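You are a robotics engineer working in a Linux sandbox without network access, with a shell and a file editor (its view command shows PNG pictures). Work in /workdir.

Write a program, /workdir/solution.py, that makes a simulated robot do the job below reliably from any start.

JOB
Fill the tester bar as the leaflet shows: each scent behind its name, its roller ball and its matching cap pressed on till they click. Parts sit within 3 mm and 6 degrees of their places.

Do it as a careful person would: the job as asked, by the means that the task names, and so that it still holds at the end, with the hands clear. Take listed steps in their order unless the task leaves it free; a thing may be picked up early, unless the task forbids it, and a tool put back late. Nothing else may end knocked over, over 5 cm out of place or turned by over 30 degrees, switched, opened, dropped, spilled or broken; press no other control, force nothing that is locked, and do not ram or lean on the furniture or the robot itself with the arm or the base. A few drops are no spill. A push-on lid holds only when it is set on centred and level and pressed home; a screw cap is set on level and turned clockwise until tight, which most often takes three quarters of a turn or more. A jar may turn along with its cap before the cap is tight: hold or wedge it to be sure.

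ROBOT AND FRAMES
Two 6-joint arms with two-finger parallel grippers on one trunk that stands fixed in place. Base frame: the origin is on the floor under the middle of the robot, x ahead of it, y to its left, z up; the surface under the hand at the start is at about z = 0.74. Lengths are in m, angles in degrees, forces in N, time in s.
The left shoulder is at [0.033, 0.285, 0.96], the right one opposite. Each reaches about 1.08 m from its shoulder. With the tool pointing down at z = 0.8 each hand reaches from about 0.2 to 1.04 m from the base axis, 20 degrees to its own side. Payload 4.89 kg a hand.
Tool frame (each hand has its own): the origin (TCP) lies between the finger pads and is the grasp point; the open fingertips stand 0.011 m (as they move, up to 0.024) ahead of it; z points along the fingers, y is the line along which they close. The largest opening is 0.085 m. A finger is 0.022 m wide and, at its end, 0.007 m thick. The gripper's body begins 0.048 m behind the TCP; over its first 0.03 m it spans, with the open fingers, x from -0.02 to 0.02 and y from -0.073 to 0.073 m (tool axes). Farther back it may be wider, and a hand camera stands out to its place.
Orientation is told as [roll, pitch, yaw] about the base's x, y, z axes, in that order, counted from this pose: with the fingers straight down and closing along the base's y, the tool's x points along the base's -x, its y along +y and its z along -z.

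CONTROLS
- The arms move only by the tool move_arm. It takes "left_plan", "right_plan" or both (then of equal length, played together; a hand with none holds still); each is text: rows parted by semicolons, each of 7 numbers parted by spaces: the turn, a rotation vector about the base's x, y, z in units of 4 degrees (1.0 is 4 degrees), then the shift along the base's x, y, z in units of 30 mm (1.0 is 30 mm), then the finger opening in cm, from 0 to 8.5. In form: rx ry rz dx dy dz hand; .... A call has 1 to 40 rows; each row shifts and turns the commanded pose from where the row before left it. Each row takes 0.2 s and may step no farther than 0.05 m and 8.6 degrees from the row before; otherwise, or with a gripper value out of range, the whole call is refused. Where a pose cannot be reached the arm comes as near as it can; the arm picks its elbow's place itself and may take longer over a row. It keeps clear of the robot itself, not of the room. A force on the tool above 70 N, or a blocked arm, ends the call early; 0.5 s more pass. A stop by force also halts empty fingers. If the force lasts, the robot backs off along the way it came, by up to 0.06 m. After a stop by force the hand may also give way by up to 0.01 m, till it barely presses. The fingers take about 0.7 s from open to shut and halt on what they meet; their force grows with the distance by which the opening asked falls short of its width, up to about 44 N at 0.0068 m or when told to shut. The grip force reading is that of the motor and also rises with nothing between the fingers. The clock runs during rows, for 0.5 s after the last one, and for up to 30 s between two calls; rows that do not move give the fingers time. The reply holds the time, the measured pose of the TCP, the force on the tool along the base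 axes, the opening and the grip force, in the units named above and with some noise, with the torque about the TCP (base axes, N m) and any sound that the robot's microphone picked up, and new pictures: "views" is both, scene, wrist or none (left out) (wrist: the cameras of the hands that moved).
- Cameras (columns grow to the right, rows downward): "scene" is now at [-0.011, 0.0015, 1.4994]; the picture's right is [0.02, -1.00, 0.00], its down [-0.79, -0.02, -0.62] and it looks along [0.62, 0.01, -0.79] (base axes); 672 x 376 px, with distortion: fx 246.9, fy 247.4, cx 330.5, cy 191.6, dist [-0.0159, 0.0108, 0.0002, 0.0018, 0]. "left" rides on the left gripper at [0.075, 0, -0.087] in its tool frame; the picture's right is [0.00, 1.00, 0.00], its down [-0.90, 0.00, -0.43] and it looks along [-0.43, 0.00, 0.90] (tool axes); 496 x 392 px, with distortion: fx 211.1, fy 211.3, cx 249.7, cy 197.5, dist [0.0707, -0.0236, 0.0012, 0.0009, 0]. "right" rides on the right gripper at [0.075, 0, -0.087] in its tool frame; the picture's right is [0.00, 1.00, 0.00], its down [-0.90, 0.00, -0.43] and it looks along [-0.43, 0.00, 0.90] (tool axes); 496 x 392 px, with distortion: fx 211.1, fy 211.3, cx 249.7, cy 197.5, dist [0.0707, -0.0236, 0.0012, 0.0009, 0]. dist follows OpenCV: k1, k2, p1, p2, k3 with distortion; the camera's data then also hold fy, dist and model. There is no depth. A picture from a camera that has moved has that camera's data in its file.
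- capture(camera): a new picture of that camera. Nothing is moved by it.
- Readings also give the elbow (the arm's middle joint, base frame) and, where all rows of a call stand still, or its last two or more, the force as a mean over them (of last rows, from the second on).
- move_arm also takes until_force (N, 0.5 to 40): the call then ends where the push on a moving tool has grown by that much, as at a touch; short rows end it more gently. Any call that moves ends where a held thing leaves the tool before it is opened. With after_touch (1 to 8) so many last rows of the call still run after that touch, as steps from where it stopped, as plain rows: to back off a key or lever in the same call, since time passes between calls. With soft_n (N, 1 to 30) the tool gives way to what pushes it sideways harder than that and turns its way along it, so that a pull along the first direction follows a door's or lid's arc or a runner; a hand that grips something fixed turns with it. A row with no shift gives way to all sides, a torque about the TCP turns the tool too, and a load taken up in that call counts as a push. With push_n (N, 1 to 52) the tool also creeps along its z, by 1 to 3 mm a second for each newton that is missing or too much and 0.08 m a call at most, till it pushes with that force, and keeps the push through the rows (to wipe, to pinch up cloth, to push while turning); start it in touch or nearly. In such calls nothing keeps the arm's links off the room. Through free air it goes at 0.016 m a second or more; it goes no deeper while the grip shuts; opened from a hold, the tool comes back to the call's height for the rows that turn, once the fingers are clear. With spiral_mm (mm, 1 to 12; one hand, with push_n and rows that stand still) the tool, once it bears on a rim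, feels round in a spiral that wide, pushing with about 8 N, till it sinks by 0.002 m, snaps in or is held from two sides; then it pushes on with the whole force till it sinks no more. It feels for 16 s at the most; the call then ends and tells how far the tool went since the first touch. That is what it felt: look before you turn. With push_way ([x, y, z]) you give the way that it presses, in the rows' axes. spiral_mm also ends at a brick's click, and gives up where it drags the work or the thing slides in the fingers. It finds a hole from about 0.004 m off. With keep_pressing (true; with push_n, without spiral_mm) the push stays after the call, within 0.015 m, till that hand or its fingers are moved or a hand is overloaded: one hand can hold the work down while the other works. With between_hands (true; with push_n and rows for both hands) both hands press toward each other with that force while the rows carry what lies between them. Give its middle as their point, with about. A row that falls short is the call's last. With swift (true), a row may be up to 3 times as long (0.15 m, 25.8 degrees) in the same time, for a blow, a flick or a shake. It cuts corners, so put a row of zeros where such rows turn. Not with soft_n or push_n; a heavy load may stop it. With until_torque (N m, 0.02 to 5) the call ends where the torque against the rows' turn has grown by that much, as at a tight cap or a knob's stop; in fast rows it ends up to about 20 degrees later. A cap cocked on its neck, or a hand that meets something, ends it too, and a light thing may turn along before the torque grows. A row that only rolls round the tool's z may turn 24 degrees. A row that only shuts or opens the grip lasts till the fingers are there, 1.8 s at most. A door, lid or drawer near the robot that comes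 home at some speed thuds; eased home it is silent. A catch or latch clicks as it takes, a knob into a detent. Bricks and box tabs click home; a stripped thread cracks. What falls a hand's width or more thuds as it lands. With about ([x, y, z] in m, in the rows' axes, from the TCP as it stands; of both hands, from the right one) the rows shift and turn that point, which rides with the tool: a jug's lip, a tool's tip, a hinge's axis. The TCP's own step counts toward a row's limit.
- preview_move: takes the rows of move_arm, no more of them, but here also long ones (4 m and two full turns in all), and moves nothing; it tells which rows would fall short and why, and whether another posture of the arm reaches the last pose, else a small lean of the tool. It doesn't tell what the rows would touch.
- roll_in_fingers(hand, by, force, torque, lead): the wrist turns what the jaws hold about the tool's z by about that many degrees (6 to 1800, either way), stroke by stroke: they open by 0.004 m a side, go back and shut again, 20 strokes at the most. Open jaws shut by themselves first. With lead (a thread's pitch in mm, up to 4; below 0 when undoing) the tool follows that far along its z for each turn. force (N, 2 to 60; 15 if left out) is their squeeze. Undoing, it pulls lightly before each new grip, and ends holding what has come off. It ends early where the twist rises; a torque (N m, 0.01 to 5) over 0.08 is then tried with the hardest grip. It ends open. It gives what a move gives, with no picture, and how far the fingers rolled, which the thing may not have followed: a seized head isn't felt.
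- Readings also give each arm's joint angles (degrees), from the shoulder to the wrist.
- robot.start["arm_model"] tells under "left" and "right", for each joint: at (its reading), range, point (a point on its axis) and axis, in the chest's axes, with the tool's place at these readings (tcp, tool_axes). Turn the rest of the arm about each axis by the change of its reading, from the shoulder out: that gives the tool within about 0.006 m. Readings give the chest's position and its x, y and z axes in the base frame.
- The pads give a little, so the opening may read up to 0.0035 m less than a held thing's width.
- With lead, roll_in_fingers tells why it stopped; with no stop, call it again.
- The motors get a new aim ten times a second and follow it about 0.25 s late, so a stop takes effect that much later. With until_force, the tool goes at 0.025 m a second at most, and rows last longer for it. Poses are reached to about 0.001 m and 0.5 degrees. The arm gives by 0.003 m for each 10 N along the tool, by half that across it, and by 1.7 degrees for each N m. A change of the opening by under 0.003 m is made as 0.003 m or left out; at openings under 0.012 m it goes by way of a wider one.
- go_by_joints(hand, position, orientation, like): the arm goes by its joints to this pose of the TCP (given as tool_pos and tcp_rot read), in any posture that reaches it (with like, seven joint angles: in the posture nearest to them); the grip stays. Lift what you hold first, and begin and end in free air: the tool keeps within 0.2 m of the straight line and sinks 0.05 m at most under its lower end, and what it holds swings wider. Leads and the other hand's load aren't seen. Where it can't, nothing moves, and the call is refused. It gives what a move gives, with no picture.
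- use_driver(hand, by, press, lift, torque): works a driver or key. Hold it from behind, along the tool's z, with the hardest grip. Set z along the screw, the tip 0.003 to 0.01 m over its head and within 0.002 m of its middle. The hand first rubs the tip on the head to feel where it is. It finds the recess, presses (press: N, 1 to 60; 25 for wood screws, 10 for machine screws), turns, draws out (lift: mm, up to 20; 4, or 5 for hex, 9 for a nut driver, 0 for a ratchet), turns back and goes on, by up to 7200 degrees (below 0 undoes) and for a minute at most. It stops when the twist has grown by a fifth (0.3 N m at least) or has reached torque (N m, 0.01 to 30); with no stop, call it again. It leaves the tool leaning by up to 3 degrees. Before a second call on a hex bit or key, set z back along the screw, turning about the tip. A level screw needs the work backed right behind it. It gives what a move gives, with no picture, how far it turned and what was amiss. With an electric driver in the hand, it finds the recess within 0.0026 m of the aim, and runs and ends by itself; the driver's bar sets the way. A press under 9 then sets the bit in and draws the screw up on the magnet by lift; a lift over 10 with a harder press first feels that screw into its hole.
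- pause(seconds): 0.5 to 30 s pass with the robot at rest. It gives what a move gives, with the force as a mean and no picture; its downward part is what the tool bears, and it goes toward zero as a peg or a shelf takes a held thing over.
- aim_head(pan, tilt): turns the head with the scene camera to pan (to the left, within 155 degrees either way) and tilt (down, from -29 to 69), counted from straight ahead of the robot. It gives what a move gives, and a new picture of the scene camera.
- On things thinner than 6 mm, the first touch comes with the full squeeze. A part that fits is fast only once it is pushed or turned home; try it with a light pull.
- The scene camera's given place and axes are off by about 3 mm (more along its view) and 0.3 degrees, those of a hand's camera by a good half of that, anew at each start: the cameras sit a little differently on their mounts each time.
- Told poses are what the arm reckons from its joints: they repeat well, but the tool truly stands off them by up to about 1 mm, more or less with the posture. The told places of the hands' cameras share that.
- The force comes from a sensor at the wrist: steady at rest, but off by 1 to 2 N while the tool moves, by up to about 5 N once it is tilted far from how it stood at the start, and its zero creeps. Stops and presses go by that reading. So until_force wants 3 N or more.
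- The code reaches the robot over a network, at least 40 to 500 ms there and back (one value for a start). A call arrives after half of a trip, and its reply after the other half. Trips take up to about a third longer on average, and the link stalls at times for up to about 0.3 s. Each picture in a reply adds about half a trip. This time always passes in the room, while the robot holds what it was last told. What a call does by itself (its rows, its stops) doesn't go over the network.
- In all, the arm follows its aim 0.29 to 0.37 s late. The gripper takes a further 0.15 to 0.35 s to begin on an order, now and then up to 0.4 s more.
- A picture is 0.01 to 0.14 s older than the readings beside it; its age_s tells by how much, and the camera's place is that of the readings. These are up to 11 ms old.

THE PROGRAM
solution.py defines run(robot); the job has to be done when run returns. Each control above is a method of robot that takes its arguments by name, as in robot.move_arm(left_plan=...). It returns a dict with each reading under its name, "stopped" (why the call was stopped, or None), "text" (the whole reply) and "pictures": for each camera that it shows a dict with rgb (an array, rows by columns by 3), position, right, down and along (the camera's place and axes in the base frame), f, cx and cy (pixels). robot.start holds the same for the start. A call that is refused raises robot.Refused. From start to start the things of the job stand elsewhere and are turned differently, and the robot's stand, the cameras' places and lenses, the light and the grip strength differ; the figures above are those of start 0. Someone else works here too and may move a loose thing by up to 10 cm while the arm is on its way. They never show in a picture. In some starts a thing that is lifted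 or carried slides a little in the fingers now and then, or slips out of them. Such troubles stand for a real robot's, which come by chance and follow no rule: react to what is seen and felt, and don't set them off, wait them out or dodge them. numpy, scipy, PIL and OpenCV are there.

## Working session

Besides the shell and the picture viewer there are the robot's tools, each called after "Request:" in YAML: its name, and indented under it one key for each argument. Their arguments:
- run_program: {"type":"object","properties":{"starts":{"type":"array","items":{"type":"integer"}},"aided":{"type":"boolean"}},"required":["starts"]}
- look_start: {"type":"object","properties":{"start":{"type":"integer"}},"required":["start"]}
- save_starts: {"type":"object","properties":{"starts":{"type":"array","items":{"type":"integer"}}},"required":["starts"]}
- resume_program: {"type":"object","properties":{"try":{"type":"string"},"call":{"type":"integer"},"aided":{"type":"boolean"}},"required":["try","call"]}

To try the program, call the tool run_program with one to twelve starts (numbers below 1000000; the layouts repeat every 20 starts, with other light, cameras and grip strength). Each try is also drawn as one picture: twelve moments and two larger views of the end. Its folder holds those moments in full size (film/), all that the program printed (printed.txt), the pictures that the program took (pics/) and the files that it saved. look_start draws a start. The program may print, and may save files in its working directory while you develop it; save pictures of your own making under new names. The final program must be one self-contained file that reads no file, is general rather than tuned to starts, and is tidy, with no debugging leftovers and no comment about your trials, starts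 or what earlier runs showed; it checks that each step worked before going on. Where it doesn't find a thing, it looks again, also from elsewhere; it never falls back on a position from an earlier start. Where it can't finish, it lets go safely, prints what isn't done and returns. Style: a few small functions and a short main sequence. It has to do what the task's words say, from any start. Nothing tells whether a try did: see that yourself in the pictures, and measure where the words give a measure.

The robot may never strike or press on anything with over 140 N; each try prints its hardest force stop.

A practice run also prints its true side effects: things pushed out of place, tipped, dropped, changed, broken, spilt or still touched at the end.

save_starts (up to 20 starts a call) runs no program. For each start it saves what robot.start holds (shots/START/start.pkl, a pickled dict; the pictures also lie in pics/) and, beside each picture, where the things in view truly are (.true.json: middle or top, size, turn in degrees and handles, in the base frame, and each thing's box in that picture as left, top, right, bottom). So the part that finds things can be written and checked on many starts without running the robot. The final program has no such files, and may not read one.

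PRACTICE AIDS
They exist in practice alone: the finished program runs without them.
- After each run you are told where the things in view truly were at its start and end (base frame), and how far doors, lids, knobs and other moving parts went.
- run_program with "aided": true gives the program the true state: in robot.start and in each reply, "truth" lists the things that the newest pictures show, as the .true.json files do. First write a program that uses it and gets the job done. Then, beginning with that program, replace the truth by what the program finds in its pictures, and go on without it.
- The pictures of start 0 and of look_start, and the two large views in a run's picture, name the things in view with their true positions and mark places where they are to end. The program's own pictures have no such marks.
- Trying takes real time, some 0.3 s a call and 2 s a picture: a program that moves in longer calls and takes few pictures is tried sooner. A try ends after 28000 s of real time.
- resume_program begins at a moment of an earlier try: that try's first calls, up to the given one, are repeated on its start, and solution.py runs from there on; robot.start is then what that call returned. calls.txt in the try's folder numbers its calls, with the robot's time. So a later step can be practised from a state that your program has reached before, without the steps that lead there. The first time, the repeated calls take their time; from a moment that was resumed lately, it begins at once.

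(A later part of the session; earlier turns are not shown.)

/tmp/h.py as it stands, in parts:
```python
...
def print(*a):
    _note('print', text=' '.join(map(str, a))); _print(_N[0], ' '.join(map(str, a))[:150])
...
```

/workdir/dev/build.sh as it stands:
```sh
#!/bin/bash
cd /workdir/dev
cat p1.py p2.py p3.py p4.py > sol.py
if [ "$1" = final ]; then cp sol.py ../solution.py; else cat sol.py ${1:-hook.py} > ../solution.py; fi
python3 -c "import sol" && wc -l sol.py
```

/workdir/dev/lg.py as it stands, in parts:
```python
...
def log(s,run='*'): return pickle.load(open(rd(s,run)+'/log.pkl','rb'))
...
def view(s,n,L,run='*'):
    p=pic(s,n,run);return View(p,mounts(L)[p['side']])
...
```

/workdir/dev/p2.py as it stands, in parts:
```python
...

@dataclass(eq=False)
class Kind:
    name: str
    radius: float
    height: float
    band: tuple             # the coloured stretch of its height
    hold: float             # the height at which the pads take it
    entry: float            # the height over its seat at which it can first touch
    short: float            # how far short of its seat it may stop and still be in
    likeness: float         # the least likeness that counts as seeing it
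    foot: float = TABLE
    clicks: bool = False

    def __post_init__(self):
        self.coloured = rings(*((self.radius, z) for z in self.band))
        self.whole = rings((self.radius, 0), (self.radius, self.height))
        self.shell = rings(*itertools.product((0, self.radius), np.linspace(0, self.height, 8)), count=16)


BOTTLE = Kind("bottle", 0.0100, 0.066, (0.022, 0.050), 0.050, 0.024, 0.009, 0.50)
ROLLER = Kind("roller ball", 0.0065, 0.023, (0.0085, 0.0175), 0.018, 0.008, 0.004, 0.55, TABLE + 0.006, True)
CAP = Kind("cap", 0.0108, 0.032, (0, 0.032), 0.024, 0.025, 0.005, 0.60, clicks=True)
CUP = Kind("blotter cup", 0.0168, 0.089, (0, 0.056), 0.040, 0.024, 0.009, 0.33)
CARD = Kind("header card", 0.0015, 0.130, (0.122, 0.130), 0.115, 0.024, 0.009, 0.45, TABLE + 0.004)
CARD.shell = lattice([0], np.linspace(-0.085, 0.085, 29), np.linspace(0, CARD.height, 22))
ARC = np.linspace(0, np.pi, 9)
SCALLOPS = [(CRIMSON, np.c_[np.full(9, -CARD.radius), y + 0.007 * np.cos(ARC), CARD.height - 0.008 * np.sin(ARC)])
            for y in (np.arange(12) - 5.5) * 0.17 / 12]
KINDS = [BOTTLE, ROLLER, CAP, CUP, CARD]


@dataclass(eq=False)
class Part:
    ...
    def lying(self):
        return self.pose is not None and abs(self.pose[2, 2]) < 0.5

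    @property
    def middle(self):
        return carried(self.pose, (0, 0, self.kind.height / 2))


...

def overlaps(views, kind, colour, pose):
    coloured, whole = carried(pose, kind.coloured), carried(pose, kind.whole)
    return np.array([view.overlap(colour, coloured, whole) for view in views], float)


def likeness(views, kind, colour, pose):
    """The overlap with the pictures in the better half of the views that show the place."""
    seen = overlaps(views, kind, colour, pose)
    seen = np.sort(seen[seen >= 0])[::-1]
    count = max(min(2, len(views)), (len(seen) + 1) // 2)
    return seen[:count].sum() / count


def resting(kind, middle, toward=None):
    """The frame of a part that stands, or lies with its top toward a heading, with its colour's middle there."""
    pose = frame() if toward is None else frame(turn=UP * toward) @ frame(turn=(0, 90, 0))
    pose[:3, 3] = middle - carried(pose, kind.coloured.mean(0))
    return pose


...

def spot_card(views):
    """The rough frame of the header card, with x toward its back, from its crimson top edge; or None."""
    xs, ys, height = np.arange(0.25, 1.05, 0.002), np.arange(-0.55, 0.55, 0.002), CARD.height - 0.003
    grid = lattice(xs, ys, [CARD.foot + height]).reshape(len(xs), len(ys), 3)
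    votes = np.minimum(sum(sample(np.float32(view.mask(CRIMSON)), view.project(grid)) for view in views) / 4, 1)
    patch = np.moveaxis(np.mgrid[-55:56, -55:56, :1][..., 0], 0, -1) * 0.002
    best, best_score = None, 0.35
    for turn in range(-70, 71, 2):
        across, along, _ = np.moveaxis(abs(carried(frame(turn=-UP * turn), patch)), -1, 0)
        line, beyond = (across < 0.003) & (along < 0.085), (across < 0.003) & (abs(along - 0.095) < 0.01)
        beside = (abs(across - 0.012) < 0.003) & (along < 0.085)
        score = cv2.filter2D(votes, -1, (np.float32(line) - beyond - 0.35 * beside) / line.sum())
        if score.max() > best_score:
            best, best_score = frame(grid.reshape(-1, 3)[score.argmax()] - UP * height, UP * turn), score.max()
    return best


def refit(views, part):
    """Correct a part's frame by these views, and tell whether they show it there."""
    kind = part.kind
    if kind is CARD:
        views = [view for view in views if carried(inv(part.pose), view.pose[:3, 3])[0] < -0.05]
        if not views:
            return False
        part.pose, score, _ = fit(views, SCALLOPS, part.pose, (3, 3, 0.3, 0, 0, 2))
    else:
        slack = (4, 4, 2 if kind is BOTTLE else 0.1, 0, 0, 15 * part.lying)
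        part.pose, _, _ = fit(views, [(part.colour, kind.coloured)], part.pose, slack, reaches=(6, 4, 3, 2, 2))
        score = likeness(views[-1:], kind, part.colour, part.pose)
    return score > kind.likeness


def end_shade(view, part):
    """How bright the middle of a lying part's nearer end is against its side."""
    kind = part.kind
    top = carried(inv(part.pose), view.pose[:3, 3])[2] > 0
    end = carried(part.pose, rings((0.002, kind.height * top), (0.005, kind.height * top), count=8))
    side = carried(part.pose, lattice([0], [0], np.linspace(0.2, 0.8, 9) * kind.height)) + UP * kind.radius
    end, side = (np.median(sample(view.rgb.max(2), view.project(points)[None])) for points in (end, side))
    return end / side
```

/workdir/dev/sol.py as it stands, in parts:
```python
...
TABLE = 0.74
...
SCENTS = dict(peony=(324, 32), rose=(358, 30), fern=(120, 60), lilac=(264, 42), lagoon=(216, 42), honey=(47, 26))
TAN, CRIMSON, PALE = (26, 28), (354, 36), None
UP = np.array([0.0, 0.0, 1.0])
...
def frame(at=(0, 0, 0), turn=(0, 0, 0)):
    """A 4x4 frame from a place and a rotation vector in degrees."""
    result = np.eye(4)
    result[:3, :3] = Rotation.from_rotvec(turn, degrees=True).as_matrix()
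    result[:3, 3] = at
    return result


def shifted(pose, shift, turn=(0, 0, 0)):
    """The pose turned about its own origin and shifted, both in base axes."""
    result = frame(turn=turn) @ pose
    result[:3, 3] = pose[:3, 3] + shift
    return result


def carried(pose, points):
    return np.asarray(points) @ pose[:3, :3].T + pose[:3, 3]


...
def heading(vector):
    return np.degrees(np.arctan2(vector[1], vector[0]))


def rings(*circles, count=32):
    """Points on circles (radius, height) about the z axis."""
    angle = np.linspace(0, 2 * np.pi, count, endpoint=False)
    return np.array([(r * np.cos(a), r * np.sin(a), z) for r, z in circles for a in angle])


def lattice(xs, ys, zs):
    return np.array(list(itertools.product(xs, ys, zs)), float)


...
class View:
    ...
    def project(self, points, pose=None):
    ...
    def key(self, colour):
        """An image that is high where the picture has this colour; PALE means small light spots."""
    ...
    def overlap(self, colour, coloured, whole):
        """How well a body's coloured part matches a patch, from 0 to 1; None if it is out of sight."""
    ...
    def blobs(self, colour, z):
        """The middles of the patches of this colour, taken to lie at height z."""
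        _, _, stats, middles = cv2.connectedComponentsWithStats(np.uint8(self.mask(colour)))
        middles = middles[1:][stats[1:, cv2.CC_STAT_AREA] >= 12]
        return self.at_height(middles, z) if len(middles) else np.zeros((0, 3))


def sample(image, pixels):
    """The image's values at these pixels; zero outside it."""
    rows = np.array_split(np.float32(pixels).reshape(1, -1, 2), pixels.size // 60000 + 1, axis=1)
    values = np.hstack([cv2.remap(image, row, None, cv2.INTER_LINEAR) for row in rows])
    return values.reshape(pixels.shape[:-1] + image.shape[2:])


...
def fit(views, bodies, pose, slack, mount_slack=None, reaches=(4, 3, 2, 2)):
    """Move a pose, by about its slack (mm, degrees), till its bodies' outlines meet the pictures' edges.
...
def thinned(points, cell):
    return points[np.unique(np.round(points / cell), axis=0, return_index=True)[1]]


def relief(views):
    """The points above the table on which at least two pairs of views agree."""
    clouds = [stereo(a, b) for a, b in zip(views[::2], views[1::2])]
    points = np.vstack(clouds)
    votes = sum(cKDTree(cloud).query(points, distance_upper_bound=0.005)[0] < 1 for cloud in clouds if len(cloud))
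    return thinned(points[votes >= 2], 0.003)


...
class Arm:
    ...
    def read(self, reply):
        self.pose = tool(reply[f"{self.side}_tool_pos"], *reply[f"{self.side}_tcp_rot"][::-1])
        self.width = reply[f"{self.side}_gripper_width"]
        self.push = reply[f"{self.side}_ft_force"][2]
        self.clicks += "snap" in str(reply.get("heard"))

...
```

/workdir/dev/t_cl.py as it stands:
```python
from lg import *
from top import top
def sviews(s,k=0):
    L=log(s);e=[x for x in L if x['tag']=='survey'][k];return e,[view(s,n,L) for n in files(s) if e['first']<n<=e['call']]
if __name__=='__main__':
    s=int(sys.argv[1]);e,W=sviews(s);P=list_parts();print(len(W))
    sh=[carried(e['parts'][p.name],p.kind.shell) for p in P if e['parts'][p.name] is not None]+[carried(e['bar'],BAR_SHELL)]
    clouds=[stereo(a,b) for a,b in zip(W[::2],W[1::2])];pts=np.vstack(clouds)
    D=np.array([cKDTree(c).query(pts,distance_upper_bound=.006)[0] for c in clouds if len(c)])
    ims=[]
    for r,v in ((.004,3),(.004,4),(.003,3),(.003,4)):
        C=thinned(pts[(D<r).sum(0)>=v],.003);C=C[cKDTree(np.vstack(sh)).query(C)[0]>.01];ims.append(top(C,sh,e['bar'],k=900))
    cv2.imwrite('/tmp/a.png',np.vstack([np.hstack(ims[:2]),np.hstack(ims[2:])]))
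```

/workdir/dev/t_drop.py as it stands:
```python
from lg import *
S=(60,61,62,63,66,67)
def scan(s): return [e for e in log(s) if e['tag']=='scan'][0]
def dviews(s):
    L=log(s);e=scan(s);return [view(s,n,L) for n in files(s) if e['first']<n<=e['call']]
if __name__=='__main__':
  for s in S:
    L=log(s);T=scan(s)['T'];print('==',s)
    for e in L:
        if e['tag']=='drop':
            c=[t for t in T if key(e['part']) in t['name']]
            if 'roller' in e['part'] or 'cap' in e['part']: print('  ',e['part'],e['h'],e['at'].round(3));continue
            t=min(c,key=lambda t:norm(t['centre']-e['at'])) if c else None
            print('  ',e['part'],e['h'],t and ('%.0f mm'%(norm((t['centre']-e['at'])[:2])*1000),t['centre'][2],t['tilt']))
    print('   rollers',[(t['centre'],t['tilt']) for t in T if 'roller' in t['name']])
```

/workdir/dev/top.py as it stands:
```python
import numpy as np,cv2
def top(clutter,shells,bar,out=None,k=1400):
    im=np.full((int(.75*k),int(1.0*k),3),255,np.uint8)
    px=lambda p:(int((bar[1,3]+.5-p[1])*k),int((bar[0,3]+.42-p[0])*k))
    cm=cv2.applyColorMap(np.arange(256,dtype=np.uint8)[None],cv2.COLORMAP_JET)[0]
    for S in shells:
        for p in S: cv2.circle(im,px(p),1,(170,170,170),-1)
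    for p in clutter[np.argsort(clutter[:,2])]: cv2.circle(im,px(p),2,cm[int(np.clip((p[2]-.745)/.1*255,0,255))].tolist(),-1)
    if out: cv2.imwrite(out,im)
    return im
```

View /tmp/a.png

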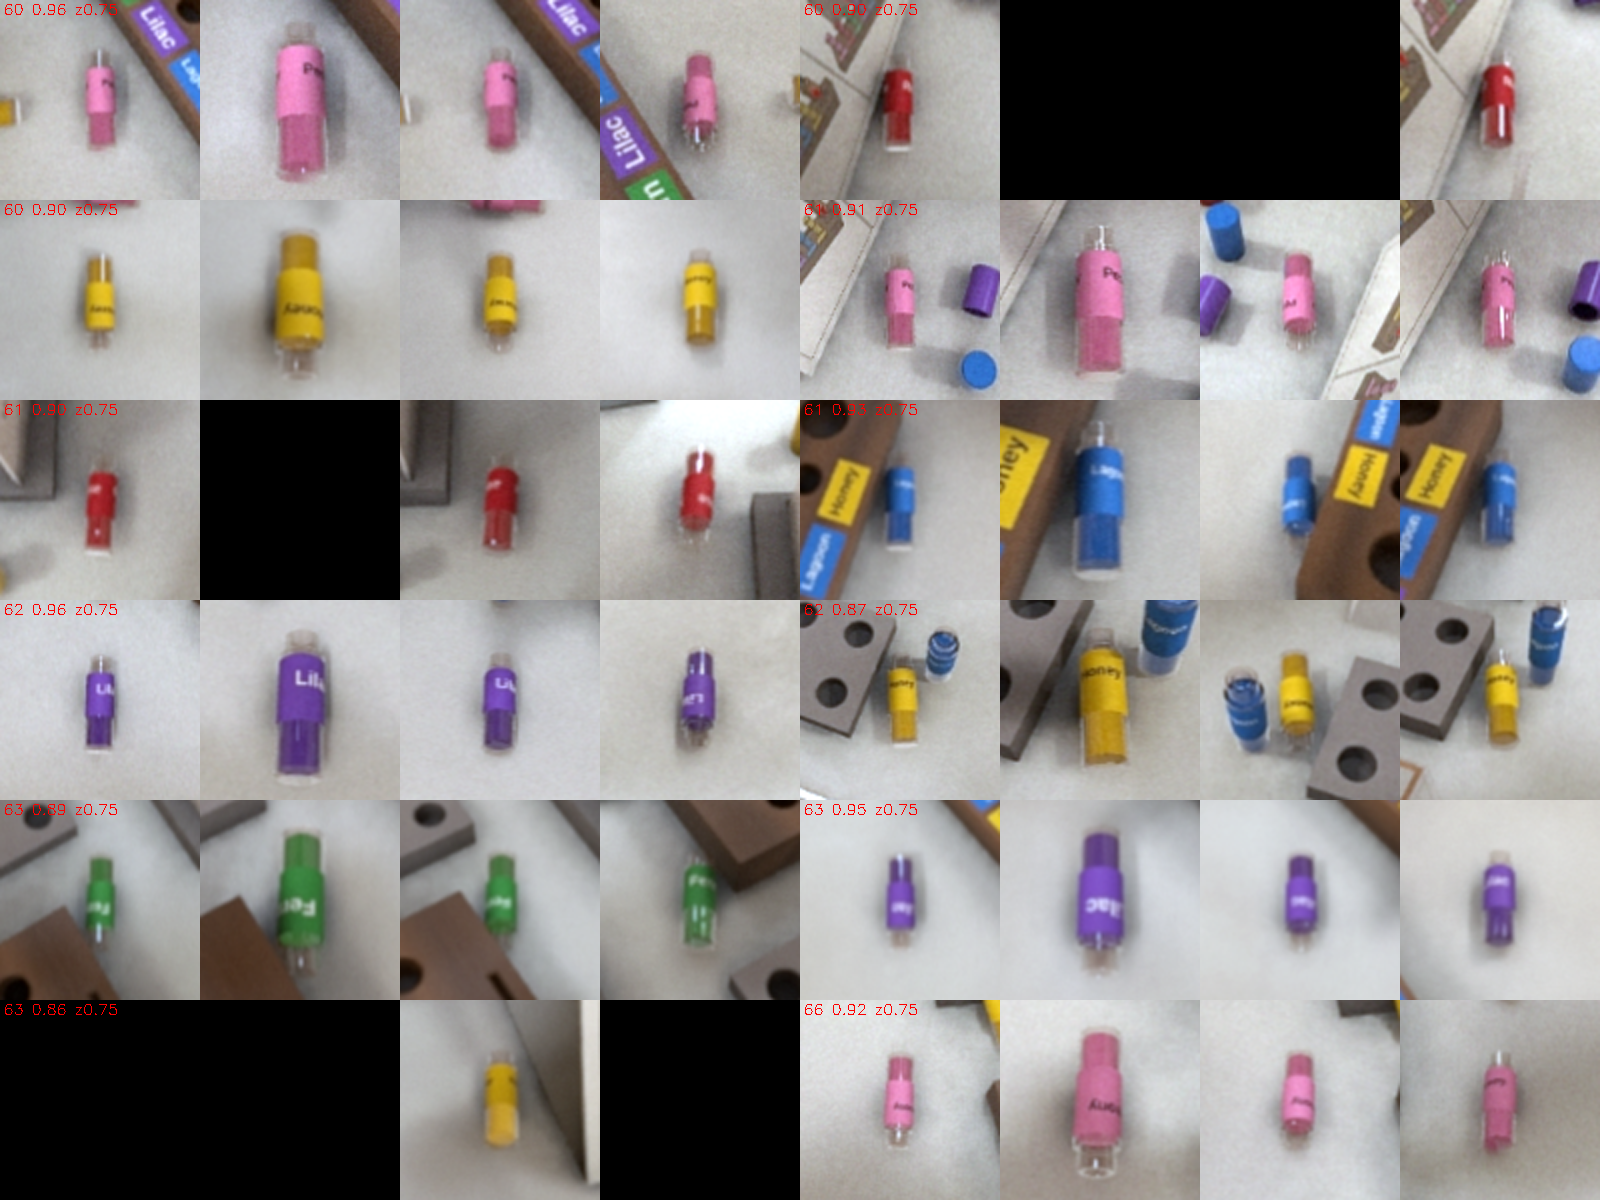

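View /tmp/b.png

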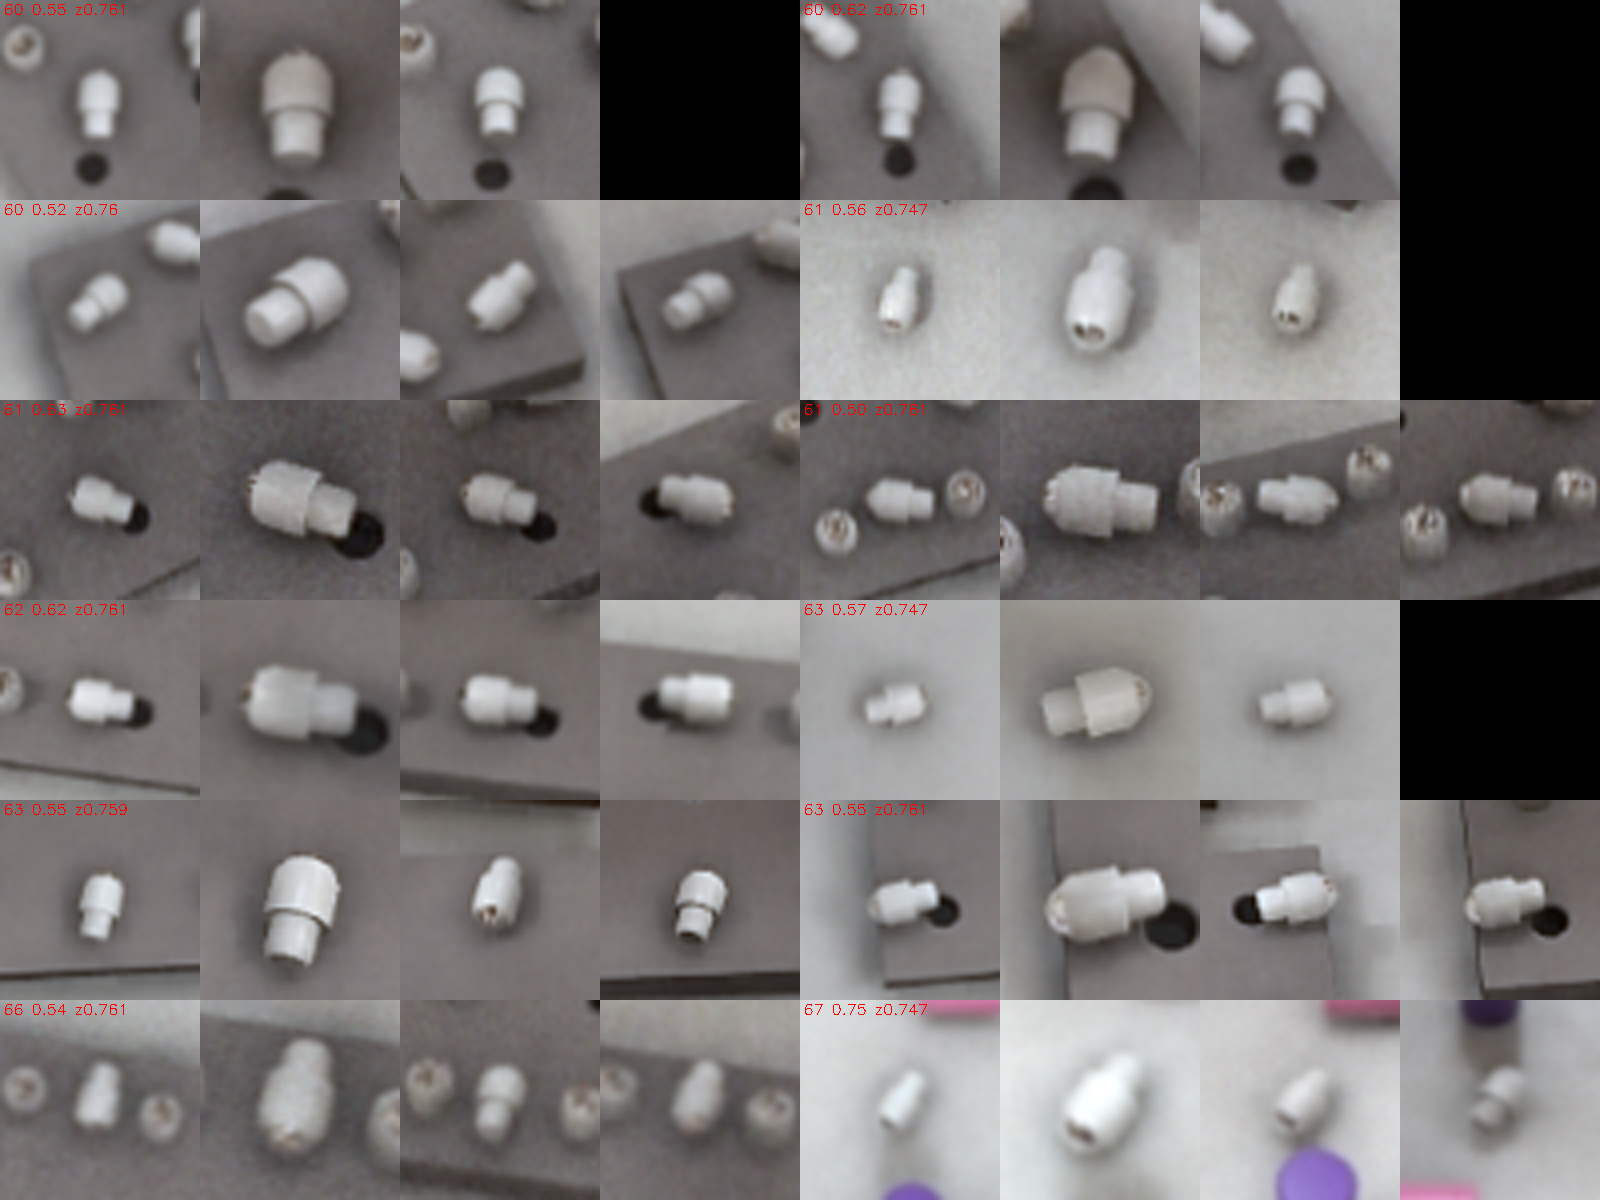

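```bash
cd /workdir/dev; python3 - <<'E'
s=open('p2.py').read()
a=s.index('@dataclass(eq=False)\nclass Kind');b=s.index('ARC = ')
s=s[:a]+'''@dataclass(eq=False)
class Kind:
    name: str
    radius: float
    height: float
    band: tuple             # the stretch of its height that shows its colour when it stands
    hold: float             # the height at which the pads take it
    entry: float            # the height over its seat at which it can first touch
    short: float            # how far short of its seat it may stop and still be in
    likeness: float         # the least likeness that counts as seeing it
    flank: tuple = None     # the mean radius and the stretch that show its colour when it lies
    telltale: tuple = None  # a radius and a height that show its colour, as they would not end for end
    foot: float = TABLE
    clicks: bool = False

    def __post_init__(self):
        self.shell = rings(*itertools.product((0, self.radius), np.linspace(0, self.height, 8)), count=16)
        self.whole = rings((self.radius, 0), (self.radius, self.height))
        radius, *stretch = self.flank or (self.radius, *self.band)
        self.coloured = {False: rings(*((self.radius, z) for z in self.band)),
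                         True: rings(*((radius, z) for z in stretch))}


BOTTLE = Kind("bottle", 0.0100, 0.066, (0.022, 0.050), 0.050, 0.024, 0.009, 0.50,
              flank=(0.0093, 0.003, 0.051), telltale=(0.0091, 0.042))
ROLLER = Kind("roller ball", 0.0065, 0.023, (0.0085, 0.0175), 0.018, 0.008, 0.004, 0.55,
              flank=(0.0056, 0, 0.021), telltale=(0.0054, 0.016), foot=TABLE + 0.006, clicks=True)
CAP = Kind("cap", 0.0108, 0.032, (0, 0.032), 0.024, 0.025, 0.005, 0.60, telltale=(0.003, 0.032), clicks=True)
CUP = Kind("blotter cup", 0.0168, 0.089, (0, 0.056), 0.040, 0.024, 0.009, 0.33, telltale=(0.003, 0))
CARD = Kind("header card", 0.0015, 0.130, (0.122, 0.130), 0.115, 0.024, 0.009, 0.45, foot=TABLE + 0.004)
CARD.shell = lattice([0], np.linspace(-0.085, 0.085, 29), np.linspace(0, CARD.height, 22))
'''+s[b:]
s=s.replace('''        return self.pose is not None and abs(self.pose[2, 2]) < 0.5
''','''        return self.pose is not None and lies(self.pose)
''').replace('''        return carried(self.pose, (0, 0, self.kind.height / 2))
''','''        return middle_of(self.kind, self.pose)
''')
a=s.index('def overlaps');b=s.index('def likeness')
s=s[:a]+'''def lies(pose):
    return bool(abs(pose[2, 2]) < 0.5)


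def middle_of(kind, pose):
    """The middle of the coloured stretch of a part with this frame."""
    return carried(pose, kind.coloured[lies(pose)].mean(0))


def overlaps(views, kind, colour, pose):
    coloured = carried(pose, kind.coloured[lies(pose)])
    whole = coloured if lies(pose) else carried(pose, kind.whole)
    return np.array([view.overlap(colour, coloured, whole) for view in views], float)


'''+s[b:]
a=s.index('def resting');b=s.index('def spot_card')
s=s[:a]+'''def resting(kind, spot, toward=None):
    """The frame of a part that stands on a spot, or lies on it with its top toward a heading."""
    if toward is None:
        return frame(spot)
    pose = frame(turn=UP * toward) @ frame(turn=(0, 90, 0))
    return shifted(pose, spot + UP * kind.radius - middle_of(kind, pose))


def search(views, kind, colour, floor, lying, allowed, keep):
    """The places on a floor that look most like such a part, as (likeness, frame)."""
    rise = kind.radius if lying else np.mean(kind.band)
    spots = thinned(np.vstack([view.blobs(colour, floor + rise) for view in views]), 0.006)
    guesses = [resting(kind, spot - UP * rise, toward) for spot in spots if allowed(spot)
               for toward in ((0, 45, 90, 135) if lying else (None,))]
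    scores = [likeness(views, kind, colour, pose) for pose in guesses]
    found = []
    for score, pose in sorted(zip(scores, guesses), key=lambda item: -item[0]):
        if len(found) == keep or score < 0.3:
            break
        if all(norm(middle_of(kind, pose) - middle_of(kind, other)) > 0.015 for _, other in found):
            good = list(itertools.compress(views, overlaps(views, kind, colour, pose) > 0.5 * score))
            pose, _, _ = fit(good, [(colour, kind.coloured[lying])], pose, (5, 5, 0.5, 0, 0, 20 * lying))
            found.append((likeness(views, kind, colour, pose), pose))
    return found


'''+s[b:]
s=s.replace('''        slack = (4, 4, 2 if kind is BOTTLE else 0.1, 0, 0, 15 * part.lying)
        part.pose, _, _ = fit(views, [(part.colour, kind.coloured)], part.pose, slack, reaches=(6, 4, 3, 2, 2))
''','''        slack = (4, 4, 2 if kind is BOTTLE and not part.lying else 0.1, 0, 0, 15 * part.lying)
        bodies = [(part.colour, kind.coloured[part.lying])]
        part.pose, _, _ = fit(views, bodies, part.pose, slack, reaches=(6, 4, 3, 2, 2))
''')
a=s.index('def end_shade')
s=s[:a]+'''def right_way_round(views, part):
    """A lying part's frame, or that frame end for end, whichever these views bear out."""
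    radius, height = part.kind.telltale
    probes = lattice([0], (-radius, radius), height + np.array([-0.001, 0, 0.001]))
    poses = part.pose, part.pose @ frame(2 * part.kind.coloured[True].mean(0), (180, 0, 0))
    shown = [sum(sample(view.key(part.colour), view.project(carried(pose, probes))).mean() for view in views)
             for pose in poses]
    return poses[np.argmax(shown)], shown
'''
open('p2.py','w').write(s)
E
./build.sh; cat > t_lie.py <<'E'
from t_drop import *
import time
TRAY=TABLE+.0145
def truth(s):
    T=[]
    for t in scan(s)['T']:
        if all(t['name']!=u['name'] or norm(np.subtract(t['centre'],u['centre']))>.008 for u in T): T.append(t)
    return T
for s in map(int,sys.argv[1:]):
    W=dviews(s);T=truth(s);bar=[e for e in log(s) if e['tag']=='survey'][0]['bar'];solid=cKDTree(relief(W));print('==',s)
    def loose(spot):
        x,y,_=carried(inv(bar),spot);return (abs(x)>.048 or abs(y)>.162) and abs(x)<.42 and abs(y)<.55
    def lab(kind,P):
        m=middle_of(kind,P);t=min(T,key=lambda t:norm((t['centre']-m)[:2]));d=norm((t['centre']-m)[:2])
        return f"{t['name'].replace('tester ','')[:12]}/t{t['tilt']}/z{t['centre'][2]}/{d*1000:.0f}" if d<.025 else f'?{m[:2].round(2)}'
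    for floor,lying in ((TABLE+.006,False),(TABLE,False),(TABLE,True),(TRAY,True)):
        t=time.time();F=search(W,ROLLER,PALE,floor,lying,loose,12)
        print(' roller',floor,lying,'%.0fs'%(time.time()-t),[f"{sc:.2f} {lab(ROLLER,P)} s{solid.query(middle_of(ROLLER,P))[0]*1000:.0f}" for sc,P in sorted(F,key=lambda f:-f[0]) if sc>.45])
    for lying in (False,True): print(' cup',lying,[f"{sc:.2f} {lab(CUP,P)}" for sc,P in search(W,CUP,TAN,TABLE,lying,loose,3)])
    for name,c in SCENTS.items():
        if any(name in t['name'] and t['tilt']>10 for t in T):
            print(' ',name,*[f"| {k.name}{'L' if l else ''} "+', '.join(f"{sc:.2f} {lab(k,P)}" for sc,P in search(W,k,c,TABLE,l,loose,2) if sc>.45) for k in (BOTTLE,CAP) for l in (False,True)])
E
(python3 t_lie.py 60 61 > /tmp/l1.txt &  python3 t_lie.py 63 66 > /tmp/l2.txt; wait); cat /tmp/l1.txt /tmp/l2.txt
```

```text
944 sol.py
== 60
 roller 0.746 False 5s ['0.81 roller ball/t2/z0.757/1 s1', '0.76 roller ball/t90/z0.761/2 s2', '0.74 ?[ 0.56 -0.33] s3', '0.74 roller ball/t0/z0.757/0 s2', '0.65 roller ball/t109/z0.76/2 s3', '0.64 roller ball/t90/z0.761/22 s5', '0.64 roller ball/t90/z0.761/1 s4', '0.63 peony bottle/t90/z0.75/3 s4', '0.63 honey bottle/t90/z0.75/1 s4', '0.59 ?[0.52 0.23] s6', '0.56 blotter cup/t0/z0.785/5 s10', '0.55 ?[ 0.49 -0.03] s5']
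 roller 0.74 False 5s ['0.70 roller ball/t90/z0.761/3 s3', '0.69 roller ball/t2/z0.757/1 s1', '0.66 ?[ 0.56 -0.33] s3', '0.66 roller ball/t0/z0.757/1 s3', '0.65 roller ball/t90/z0.761/24 s6', '0.63 ?[0.52 0.24] s1', '0.63 peony bottle/t90/z0.75/3 s4', '0.61 honey bottle/t90/z0.75/1 s2', '0.59 cap/t90/z0.751/4 s2', '0.56 ?[ 0.74 -0.11] s5', '0.56 cap/t90/z0.751/19 s6', '0.51 blotter cup/t0/z0.785/6 s8']
 roller 0.74 True 17s ['0.67 ?[0.52 0.24] s6', '0.64 ?[ 0.49 -0.03] s3', '0.63 cap/t90/z0.751/19 s5', '0.62 ?[0.55 0.3 ] s6', '0.61 ?[ 0.49 -0.01] s3', '0.60 ?[0.5  0.16] s10', '0.58 roller ball/t90/z0.761/22 s9', '0.58 cap/t90/z0.751/5 s4', '0.57 ?[ 0.75 -0.13] s10', '0.57 ?[ 0.64 -0.07] s7', '0.57 ?[0.63 0.17] s12', '0.57 ?[0.6  0.21] s9']
 roller 0.7545 True 16s ['0.74 roller ball/t109/z0.76/1 s1', '0.71 roller ball/t90/z0.761/2 s1', '0.70 roller ball/t90/z0.761/2 s1', '0.68 ?[0.52 0.23] s9', '0.67 peony bottle/t90/z0.75/4 s7', '0.64 ?[ 0.49 -0.02] s6', '0.62 peony bottle/t90/z0.75/24 s11', '0.62 ?[0.57 0.23] s8', '0.60 ?[0.54 0.26] s7', '0.59 ?[0.67 0.21] s8', '0.59 cap/t90/z0.751/6 s2', '0.54 ?[0.75 0.4 ] s10']
 cup False ['0.83 blotter cup/t0/z0.785/0', '0.46 honey bottle/t90/z0.75/4', '0.40 ?[ 0.94 -0.31]']
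 cup True ['0.72 blotter cup/t0/z0.785/12', '0.55 blotter cup/t0/z0.785/9', '0.46 honey bottle/t90/z0.75/2']
  peony | bottle 0.68 ?[0.74 0.39], 0.63 peony bottle/t90/z0.75/14 | bottleL 0.83 peony bottle/t90/z0.75/4, 0.68 cap/t90/z0.751/8 | cap 0.68 cap/t90/z0.751/2, 0.67 peony bottle/t90/z0.75/1 | capL 0.89 cap/t90/z0.751/0, 0.75 peony bottle/t90/z0.75/5
  rose | bottle 0.60 ?[0.56 0.52], 0.61 ?[0.61 0.52] | bottleL 0.87 rose bottle/t90/z0.75/5, 0.65 cap/t90/z0.751/10 | cap 0.70 cap/t90/z0.751/3, 0.65 rose bottle/t90/z0.75/2 | capL 0.92 cap/t90/z0.751/1, 0.84 rose bottle/t90/z0.75/4
  honey | bottle 0.53 honey bottle/t90/z0.75/4, 0.61 ?[ 0.62 -0.03] | bottleL 0.86 honey bottle/t90/z0.75/4, 0.62 ?[ 0.62 -0.03] | cap 0.75 ?[ 0.62 -0.03], 0.62 honey bottle/t90/z0.75/1 | capL 0.91 ?[ 0.63 -0.04], 0.82 honey bottle/t90/z0.75/4
== 61
 roller 0.746 False 5s ['0.79 roller ball/t90/z0.761/2 s1', '0.75 ?[ 0.57 -0.36] s2', '0.69 roller ball/t0/z0.757/1 s2', '0.67 roller ball/t0/z0.757/1 s2', '0.63 roller ball/t90/z0.761/3 s1', '0.61 peony bottle/t90/z0.75/4 s2', '0.59 blotter cup/t90/z0.757/15 s4', '0.57 ?[0.51 0.19] s6', '0.56 cap/t90/z0.751/7 s1', '0.55 ?[ 0.54 -0.38] s7', '0.54 ?[ 0.67 -0.14] s6', '0.53 ?[0.69 0.1 ] s11']
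 roller 0.74 False 5s ['0.69 roller ball/t90/z0.761/7 s6', '0.65 ?[ 0.58 -0.36] s1', '0.64 roller ball/t0/z0.757/1 s3', '0.62 roller ball/t0/z0.757/1 s3', '0.59 peony bottle/t90/z0.75/2 s2', '0.58 ?[ 0.54 -0.38] s4', '0.58 ?[ 0.57 -0.33] s13', '0.57 roller ball/t90/z0.747/1 s1', '0.57 blotter cup/t90/z0.757/9 s9', '0.56 ?[0.51 0.19] s5', '0.55 ?[ 0.67 -0.15] s4', '0.55 ?[0.56 0.25] s15']
 roller 0.74 True 16s ['0.65 blotter cup/t90/z0.757/17 s16', '0.63 cap/t0/z0.756/24 s5', '0.62 ?[0.55 0.25] s15', '0.62 ?[0.62 0.25] s15', '0.61 ?[0.58 0.25] s13', '0.60 ?[ 0.61 -0.25] s5', '0.60 cap/t0/z0.756/20 s6', '0.59 cap/t90/z0.751/24 s7', '0.59 ?[0.75 0.25] s13', '0.58 cap/t0/z0.756/22 s7', '0.58 ?[0.69 0.09] s11', '0.57 ?[ 0.56 -0.26] s10']
 roller 0.7545 True 16s ['0.76 roller ball/t90/z0.761/3 s1', '0.73 roller ball/t90/z0.761/1 s1', '0.67 blotter cup/t90/z0.757/16 s2', '0.65 ?[0.5  0.16] s9', '0.64 lilac bottle/t0/z0.777/25 s8', '0.62 ?[ 0.35 -0.26] s5', '0.62 ?[0.69 0.09] s12', '0.61 ?[0.76 0.43] s3', '0.61 ?[ 0.57 -0.32] s15', '0.61 ?[ 0.56 -0.25] s8', '0.57 ?[ 0.77 -0.46] s3', '0.56 cap/t0/z0.756/21 s6']
 cup False ['0.83 ?[ 0.32 -0.2 ]', '0.46 blotter cup/t90/z0.757/13', '0.42 honey bottle/t0/z0.773/8']
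 cup True ['0.87 blotter cup/t90/z0.757/16', '0.53 blotter cup/t90/z0.757/20', '0.44 ?[ 0.94 -0.55]']
  peony | bottle 0.65 ?[0.74 0.33], 0.52 peony bottle/t90/z0.75/19 | bottleL 0.83 peony bottle/t90/z0.75/4, 0.63 cap/t90/z0.751/8 | cap 0.68 cap/t90/z0.751/3, 0.65 ?[0.75 0.35] | capL 0.89 cap/t90/z0.751/1, 0.78 peony bottle/t90/z0.75/4
  rose | bottle 0.72 cap/t0/z0.756/2, 0.62 ?[0.56 0.47] | bottleL 0.85 rose bottle/t90/z0.75/6, 0.57 cap/t0/z0.756/15 | cap 0.90 cap/t0/z0.756/1, 0.61 rose bottle/t90/z0.75/4 | capL 0.78 rose bottle/t90/z0.75/2, 0.75 rose bottle/t90/z0.75/13
  lagoon | bottle 0.70 cap/t0/z0.756/2, 0.66 lagoon bottl/t90/z0.75/18 | bottleL 0.86 lagoon bottl/t90/z0.75/4, 0.56 cap/t0/z0.756/14 | cap 0.88 cap/t0/z0.756/1, 0.72 lagoon bottl/t90/z0.75/1 | capL 0.83 lagoon bottl/t90/z0.75/3, 0.69 cap/t0/z0.756/6
== 63
 roller 0.746 False 4s ['0.90 roller ball/t0/z0.757/0 s1', '0.85 ?[ 0.58 -0.3 ] s2', '0.83 roller ball/t0/z0.757/1 s2', '0.78 roller ball/t88/z0.759/1 s1', '0.68 roller ball/t90/z0.761/1 s1', '0.58 ?[0.57 0.23] s4', '0.58 ?[ 0.65 -0.32] s7', '0.57 ?[ 0.55 -0.2 ] s5', '0.56 roller ball/t90/z0.761/23 s10', '0.56 lilac bottle/t90/z0.75/10 s2', '0.55 ?[0.6 0.3] s13', '0.55 roller ball/t90/z0.747/5 s4']
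 roller 0.74 False 4s ['0.80 roller ball/t0/z0.757/0 s1', '0.75 ?[ 0.58 -0.3 ] s3', '0.73 roller ball/t88/z0.759/2 s4', '0.71 roller ball/t0/z0.757/0 s2', '0.67 roller ball/t90/z0.761/2 s2', '0.63 lilac bottle/t90/z0.75/7 s2', '0.62 ?[ 0.65 -0.32] s8', '0.60 ?[ 0.51 -0.08] s11', '0.60 roller ball/t90/z0.747/4 s1', '0.60 roller ball/t88/z0.759/23 s4', '0.60 ?[0.57 0.24] s3', '0.58 roller ball/t0/z0.757/24 s11']
 roller 0.74 True 14s ['0.65 cap/t90/z0.751/22 s4', '0.65 ?[0.6 0.3] s22', '0.65 ?[ 0.55 -0.21] s8', '0.64 ?[ 0.66 -0.33] s6', '0.62 ?[ 0.61 -0.21] s5', '0.61 ?[ 0.51 -0.11] s16', '0.60 ?[0.57 0.23] s11', '0.59 ?[ 0.72 -0.13] s11', '0.59 ?[ 0.59 -0.21] s5', '0.57 ?[0.59 0.26] s10', '0.56 ?[0.59 0.2 ] s10', '0.55 ?[0.68 0.17] s6']
 roller 0.7545 True 13s ['0.79 roller ball/t88/z0.759/3 s2', '0.75 roller ball/t90/z0.761/1 s1', '0.63 ?[0.59 0.25] s9', '0.62 ?[0.57 0.23] s7', '0.62 ?[0.6 0.3] s14', '0.62 ?[0.65 0.  ] s3', '0.60 ?[0.59 0.2 ] s8', '0.59 ?[ 0.59 -0.23] s6', '0.58 ?[ 0.6 -0.2] s5', '0.56 ?[0.79 0.35] s9', '0.56 ?[0.63 0.2 ] s4', '0.55 ?[ 0.5  -0.09] s10']
 cup False ['0.41 honey bottle/t90/z0.75/11', '0.39 ?[ 0.87 -0.3 ]', '0.38 ?[ 0.88 -0.31]']
 cup True ['0.57 ?[0.64 0.11]', '0.44 honey bottle/t90/z0.75/4', '0.40 ?[ 0.89 -0.32]']
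  fern | bottle 0.57 fern bottle/t90/z0.75/12, 0.56 cap/t90/z0.751/9 | bottleL 0.83 fern bottle/t90/z0.75/4, 0.59 cap/t90/z0.751/9 | cap 0.66 fern bottle/t90/z0.75/3, 0.61 cap/t90/z0.751/4 | capL 0.80 cap/t90/z0.751/1, 0.69 fern bottle/t90/z0.75/11
  lilac | bottle 0.71 ?[0.79 0.34], 0.60 ?[0.79 0.49] | bottleL 0.84 lilac bottle/t90/z0.75/5, 0.68 cap/t90/z0.751/8 | cap 0.73 cap/t90/z0.751/5, 0.69 lilac bottle/t90/z0.75/2 | capL 0.92 cap/t90/z0.751/1, 0.77 lilac bottle/t90/z0.75/4
  honey | bottle 0.72 cap/t0/z0.756/3, 0.71 cap/t0/z0.756/11 | bottleL 0.82 honey bottle/t90/z0.75/5, 0.60 cap/t0/z0.756/15 | cap 0.90 cap/t0/z0.756/1, 0.60 honey bottle/t90/z0.75/3 | capL 0.76 cap/t0/z0.756/6, 0.76 honey bottle/t90/z0.75/11
== 66
 roller 0.746 False 5s ['0.86 ?[ 0.55 -0.28] s2', '0.85 roller ball/t90/z0.761/21 s2', '0.78 roller ball/t90/z0.761/1 s2', '0.77 roller ball/t2/z0.757/0 s2', '0.76 roller ball/t0/z0.757/1 s1', '0.74 roller ball/t0/z0.757/1 s1', '0.72 peony bottle/t90/z0.75/3 s4', '0.62 ?[ 0.59 -0.27] s8', '0.61 ?[0.53 0.49] s36', '0.57 lagoon bottl/t37/z0.782/18 s5', '0.56 cap/t90/z0.751/4 s4', '0.54 ?[0.66 0.25] s6']
 roller 0.74 False 5s ['0.76 roller ball/t90/z0.761/20 s5', '0.75 ?[ 0.55 -0.28] s4', '0.72 roller ball/t90/z0.761/7 s4', '0.70 peony bottle/t90/z0.75/2 s2', '0.67 roller ball/t2/z0.757/1 s4', '0.65 roller ball/t0/z0.757/2 s3', '0.65 ?[ 0.59 -0.27] s7', '0.60 ?[0.55 0.21] s1', '0.59 ?[0.53 0.49] s34', '0.58 cap/t90/z0.751/2 s3', '0.56 ?[ 0.43 -0.01] s1', '0.56 ?[0.56 0.25] s5']
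 roller 0.74 True 17s ['0.68 peony bottle/t90/z0.75/4 s5', '0.65 ?[ 0.44 -0.02] s7', '0.63 ?[0.54 0.31] s11', '0.63 ?[0.56 0.25] s11', '0.60 ?[ 0.59 -0.28] s8', '0.59 ?[0.77 0.45] s18', '0.59 ?[ 0.7  -0.05] s7', '0.59 ?[ 0.72 -0.02] s10', '0.58 ?[0.67 0.1 ] s2', '0.58 ?[ 0.69 -0.13] s10', '0.58 ?[0.74 0.14] s10', '0.57 ?[0.69 0.05] s13']
 roller 0.7545 True 17s ['0.83 roller ball/t90/z0.761/2 s3', '0.65 ?[0.56 0.25] s10', '0.64 ?[ 0.4  -0.03] s2', '0.62 ?[0.61 0.25] s8', '0.62 blotter cup/t90/z0.757/9 s4', '0.61 ?[0.6  0.15] s10', '0.60 ?[0.74 0.14] s17', '0.60 ?[0.51 0.11] s11', '0.59 ?[0.66 0.24] s8', '0.58 ?[0.58 0.22] s4', '0.57 honey bottle/t62/z0.764/14 s2', '0.51 roller ball/t90/z0.761/20 s1']
 cup False ['0.62 blotter cup/t90/z0.757/12', '0.49 honey bottle/t62/z0.764/3', '0.50 blotter cup/t90/z0.757/7']
 cup True ['0.81 blotter cup/t90/z0.757/17', '0.56 honey bottle/t62/z0.764/5', '0.39 ?[ 0.55 -0.05]']
  peony | bottle 0.63 ?[0.79 0.38], 0.66 cap/t90/z0.751/8 | bottleL 0.83 peony bottle/t90/z0.75/5, 0.62 cap/t90/z0.751/9 | cap 0.72 peony bottle/t90/z0.75/4, 0.66 cap/t90/z0.751/2 | capL 0.82 cap/t90/z0.751/0, 0.74 ?[0.81 0.4 ]
  rose | bottle 0.63 ?[0.66 0.52], 0.57 rose bottle/t90/z0.75/7 | bottleL 0.88 rose bottle/t90/z0.75/4, 0.67 cap/t90/z0.751/10 | cap 0.72 rose bottle/t90/z0.75/7, 0.72 cap/t90/z0.751/3 | capL 0.93 cap/t90/z0.751/1, 0.84 rose bottle/t90/z0.75/4
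  lagoon | bottle 0.70 lagoon bottl/t37/z0.782/1, 0.67 ?[ 0.72 -0.06] | bottleL 0.57 ?[ 0.73 -0.06], 0.49 ?[ 0.72 -0.04] | cap 0.92 ?[ 0.72 -0.06], 0.60 lagoon bottl/t37/z0.782/8 | capL 0.73 ?[ 0.73 -0.06], 0.58 lagoon bottl/t37/z0.782/13
  honey | bottle 0.64 honey bottle/t62/z0.764/2, 0.71 ?[0.68 0.09] | bottleL 0.79 honey bottle/t62/z0.764/2, 0.72 honey bottle/t62/z0.764/7 | cap 0.90 ?[0.68 0.09], 0.66 honey bottle/t62/z0.764/5 | capL 0.77 honey bottle/t62/z0.764/9, 0.76 honey bottle/t62/z0.764/4
```

```bash
cd /workdir/dev; cat > t_white.py <<'E'
from t_drop import *
from t_cl import sviews
cases=[(48,(.446,-.101)),(61,(.526,-.414)),(63,(.659,-.358)),(67,(.725,-.172))]
xs,ys=np.arange(.3,.95,.001),np.arange(-.55,.4,.001)
ims=[]
for s,p in cases:
    W=sviews(s,1)[1] if s==48 else dviews(s)
    grid=lattice(xs,ys,[TABLE+.0075]).reshape(len(xs),len(ys),3);A=[]
    for v in W:
        g=cv2.GaussianBlur(v.rgb.min(2),(0,0),.8);lev=cv2.dilate(cv2.morphologyEx(g,cv2.MORPH_OPEN,np.ones((21,21))),np.ones((41,41)))
        k=g/lev-1;px=v.project(grid);ok=(sample(v.clear,px)>0)&(norm(grid-v.pose[:3,3],axis=-1)<.5)
        A.append(np.where(ok,sample(k,px),np.nan))
    M=np.nan_to_num(np.nanmedian(A,0));im=cv2.cvtColor(np.uint8(np.clip(M*900+90,0,255))[::-1,::-1].copy(),cv2.COLOR_GRAY2BGR)
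    cv2.circle(im,(int((ys[-1]-p[1])*1000),int((xs[-1]-p[0])*1000)),22,(0,0,255),1);ims.append(cv2.resize(im,None,fx=.85,fy=.85,interpolation=cv2.INTER_AREA))
cv2.imwrite('/tmp/a.png',np.vstack([np.hstack(ims[:2]),np.hstack(ims[2:])]))
E
python3 t_white.py 2>&1 | grep -v -i warn | tail -3
```

```text
  M=np.nan_to_num(np.nanmedian(A,0));im=cv2.cvtColor(np.uint8(np.clip(M*900+90,0,255))[::-1,::-1].copy(),cv2.COLOR_GRAY2BGR)
```

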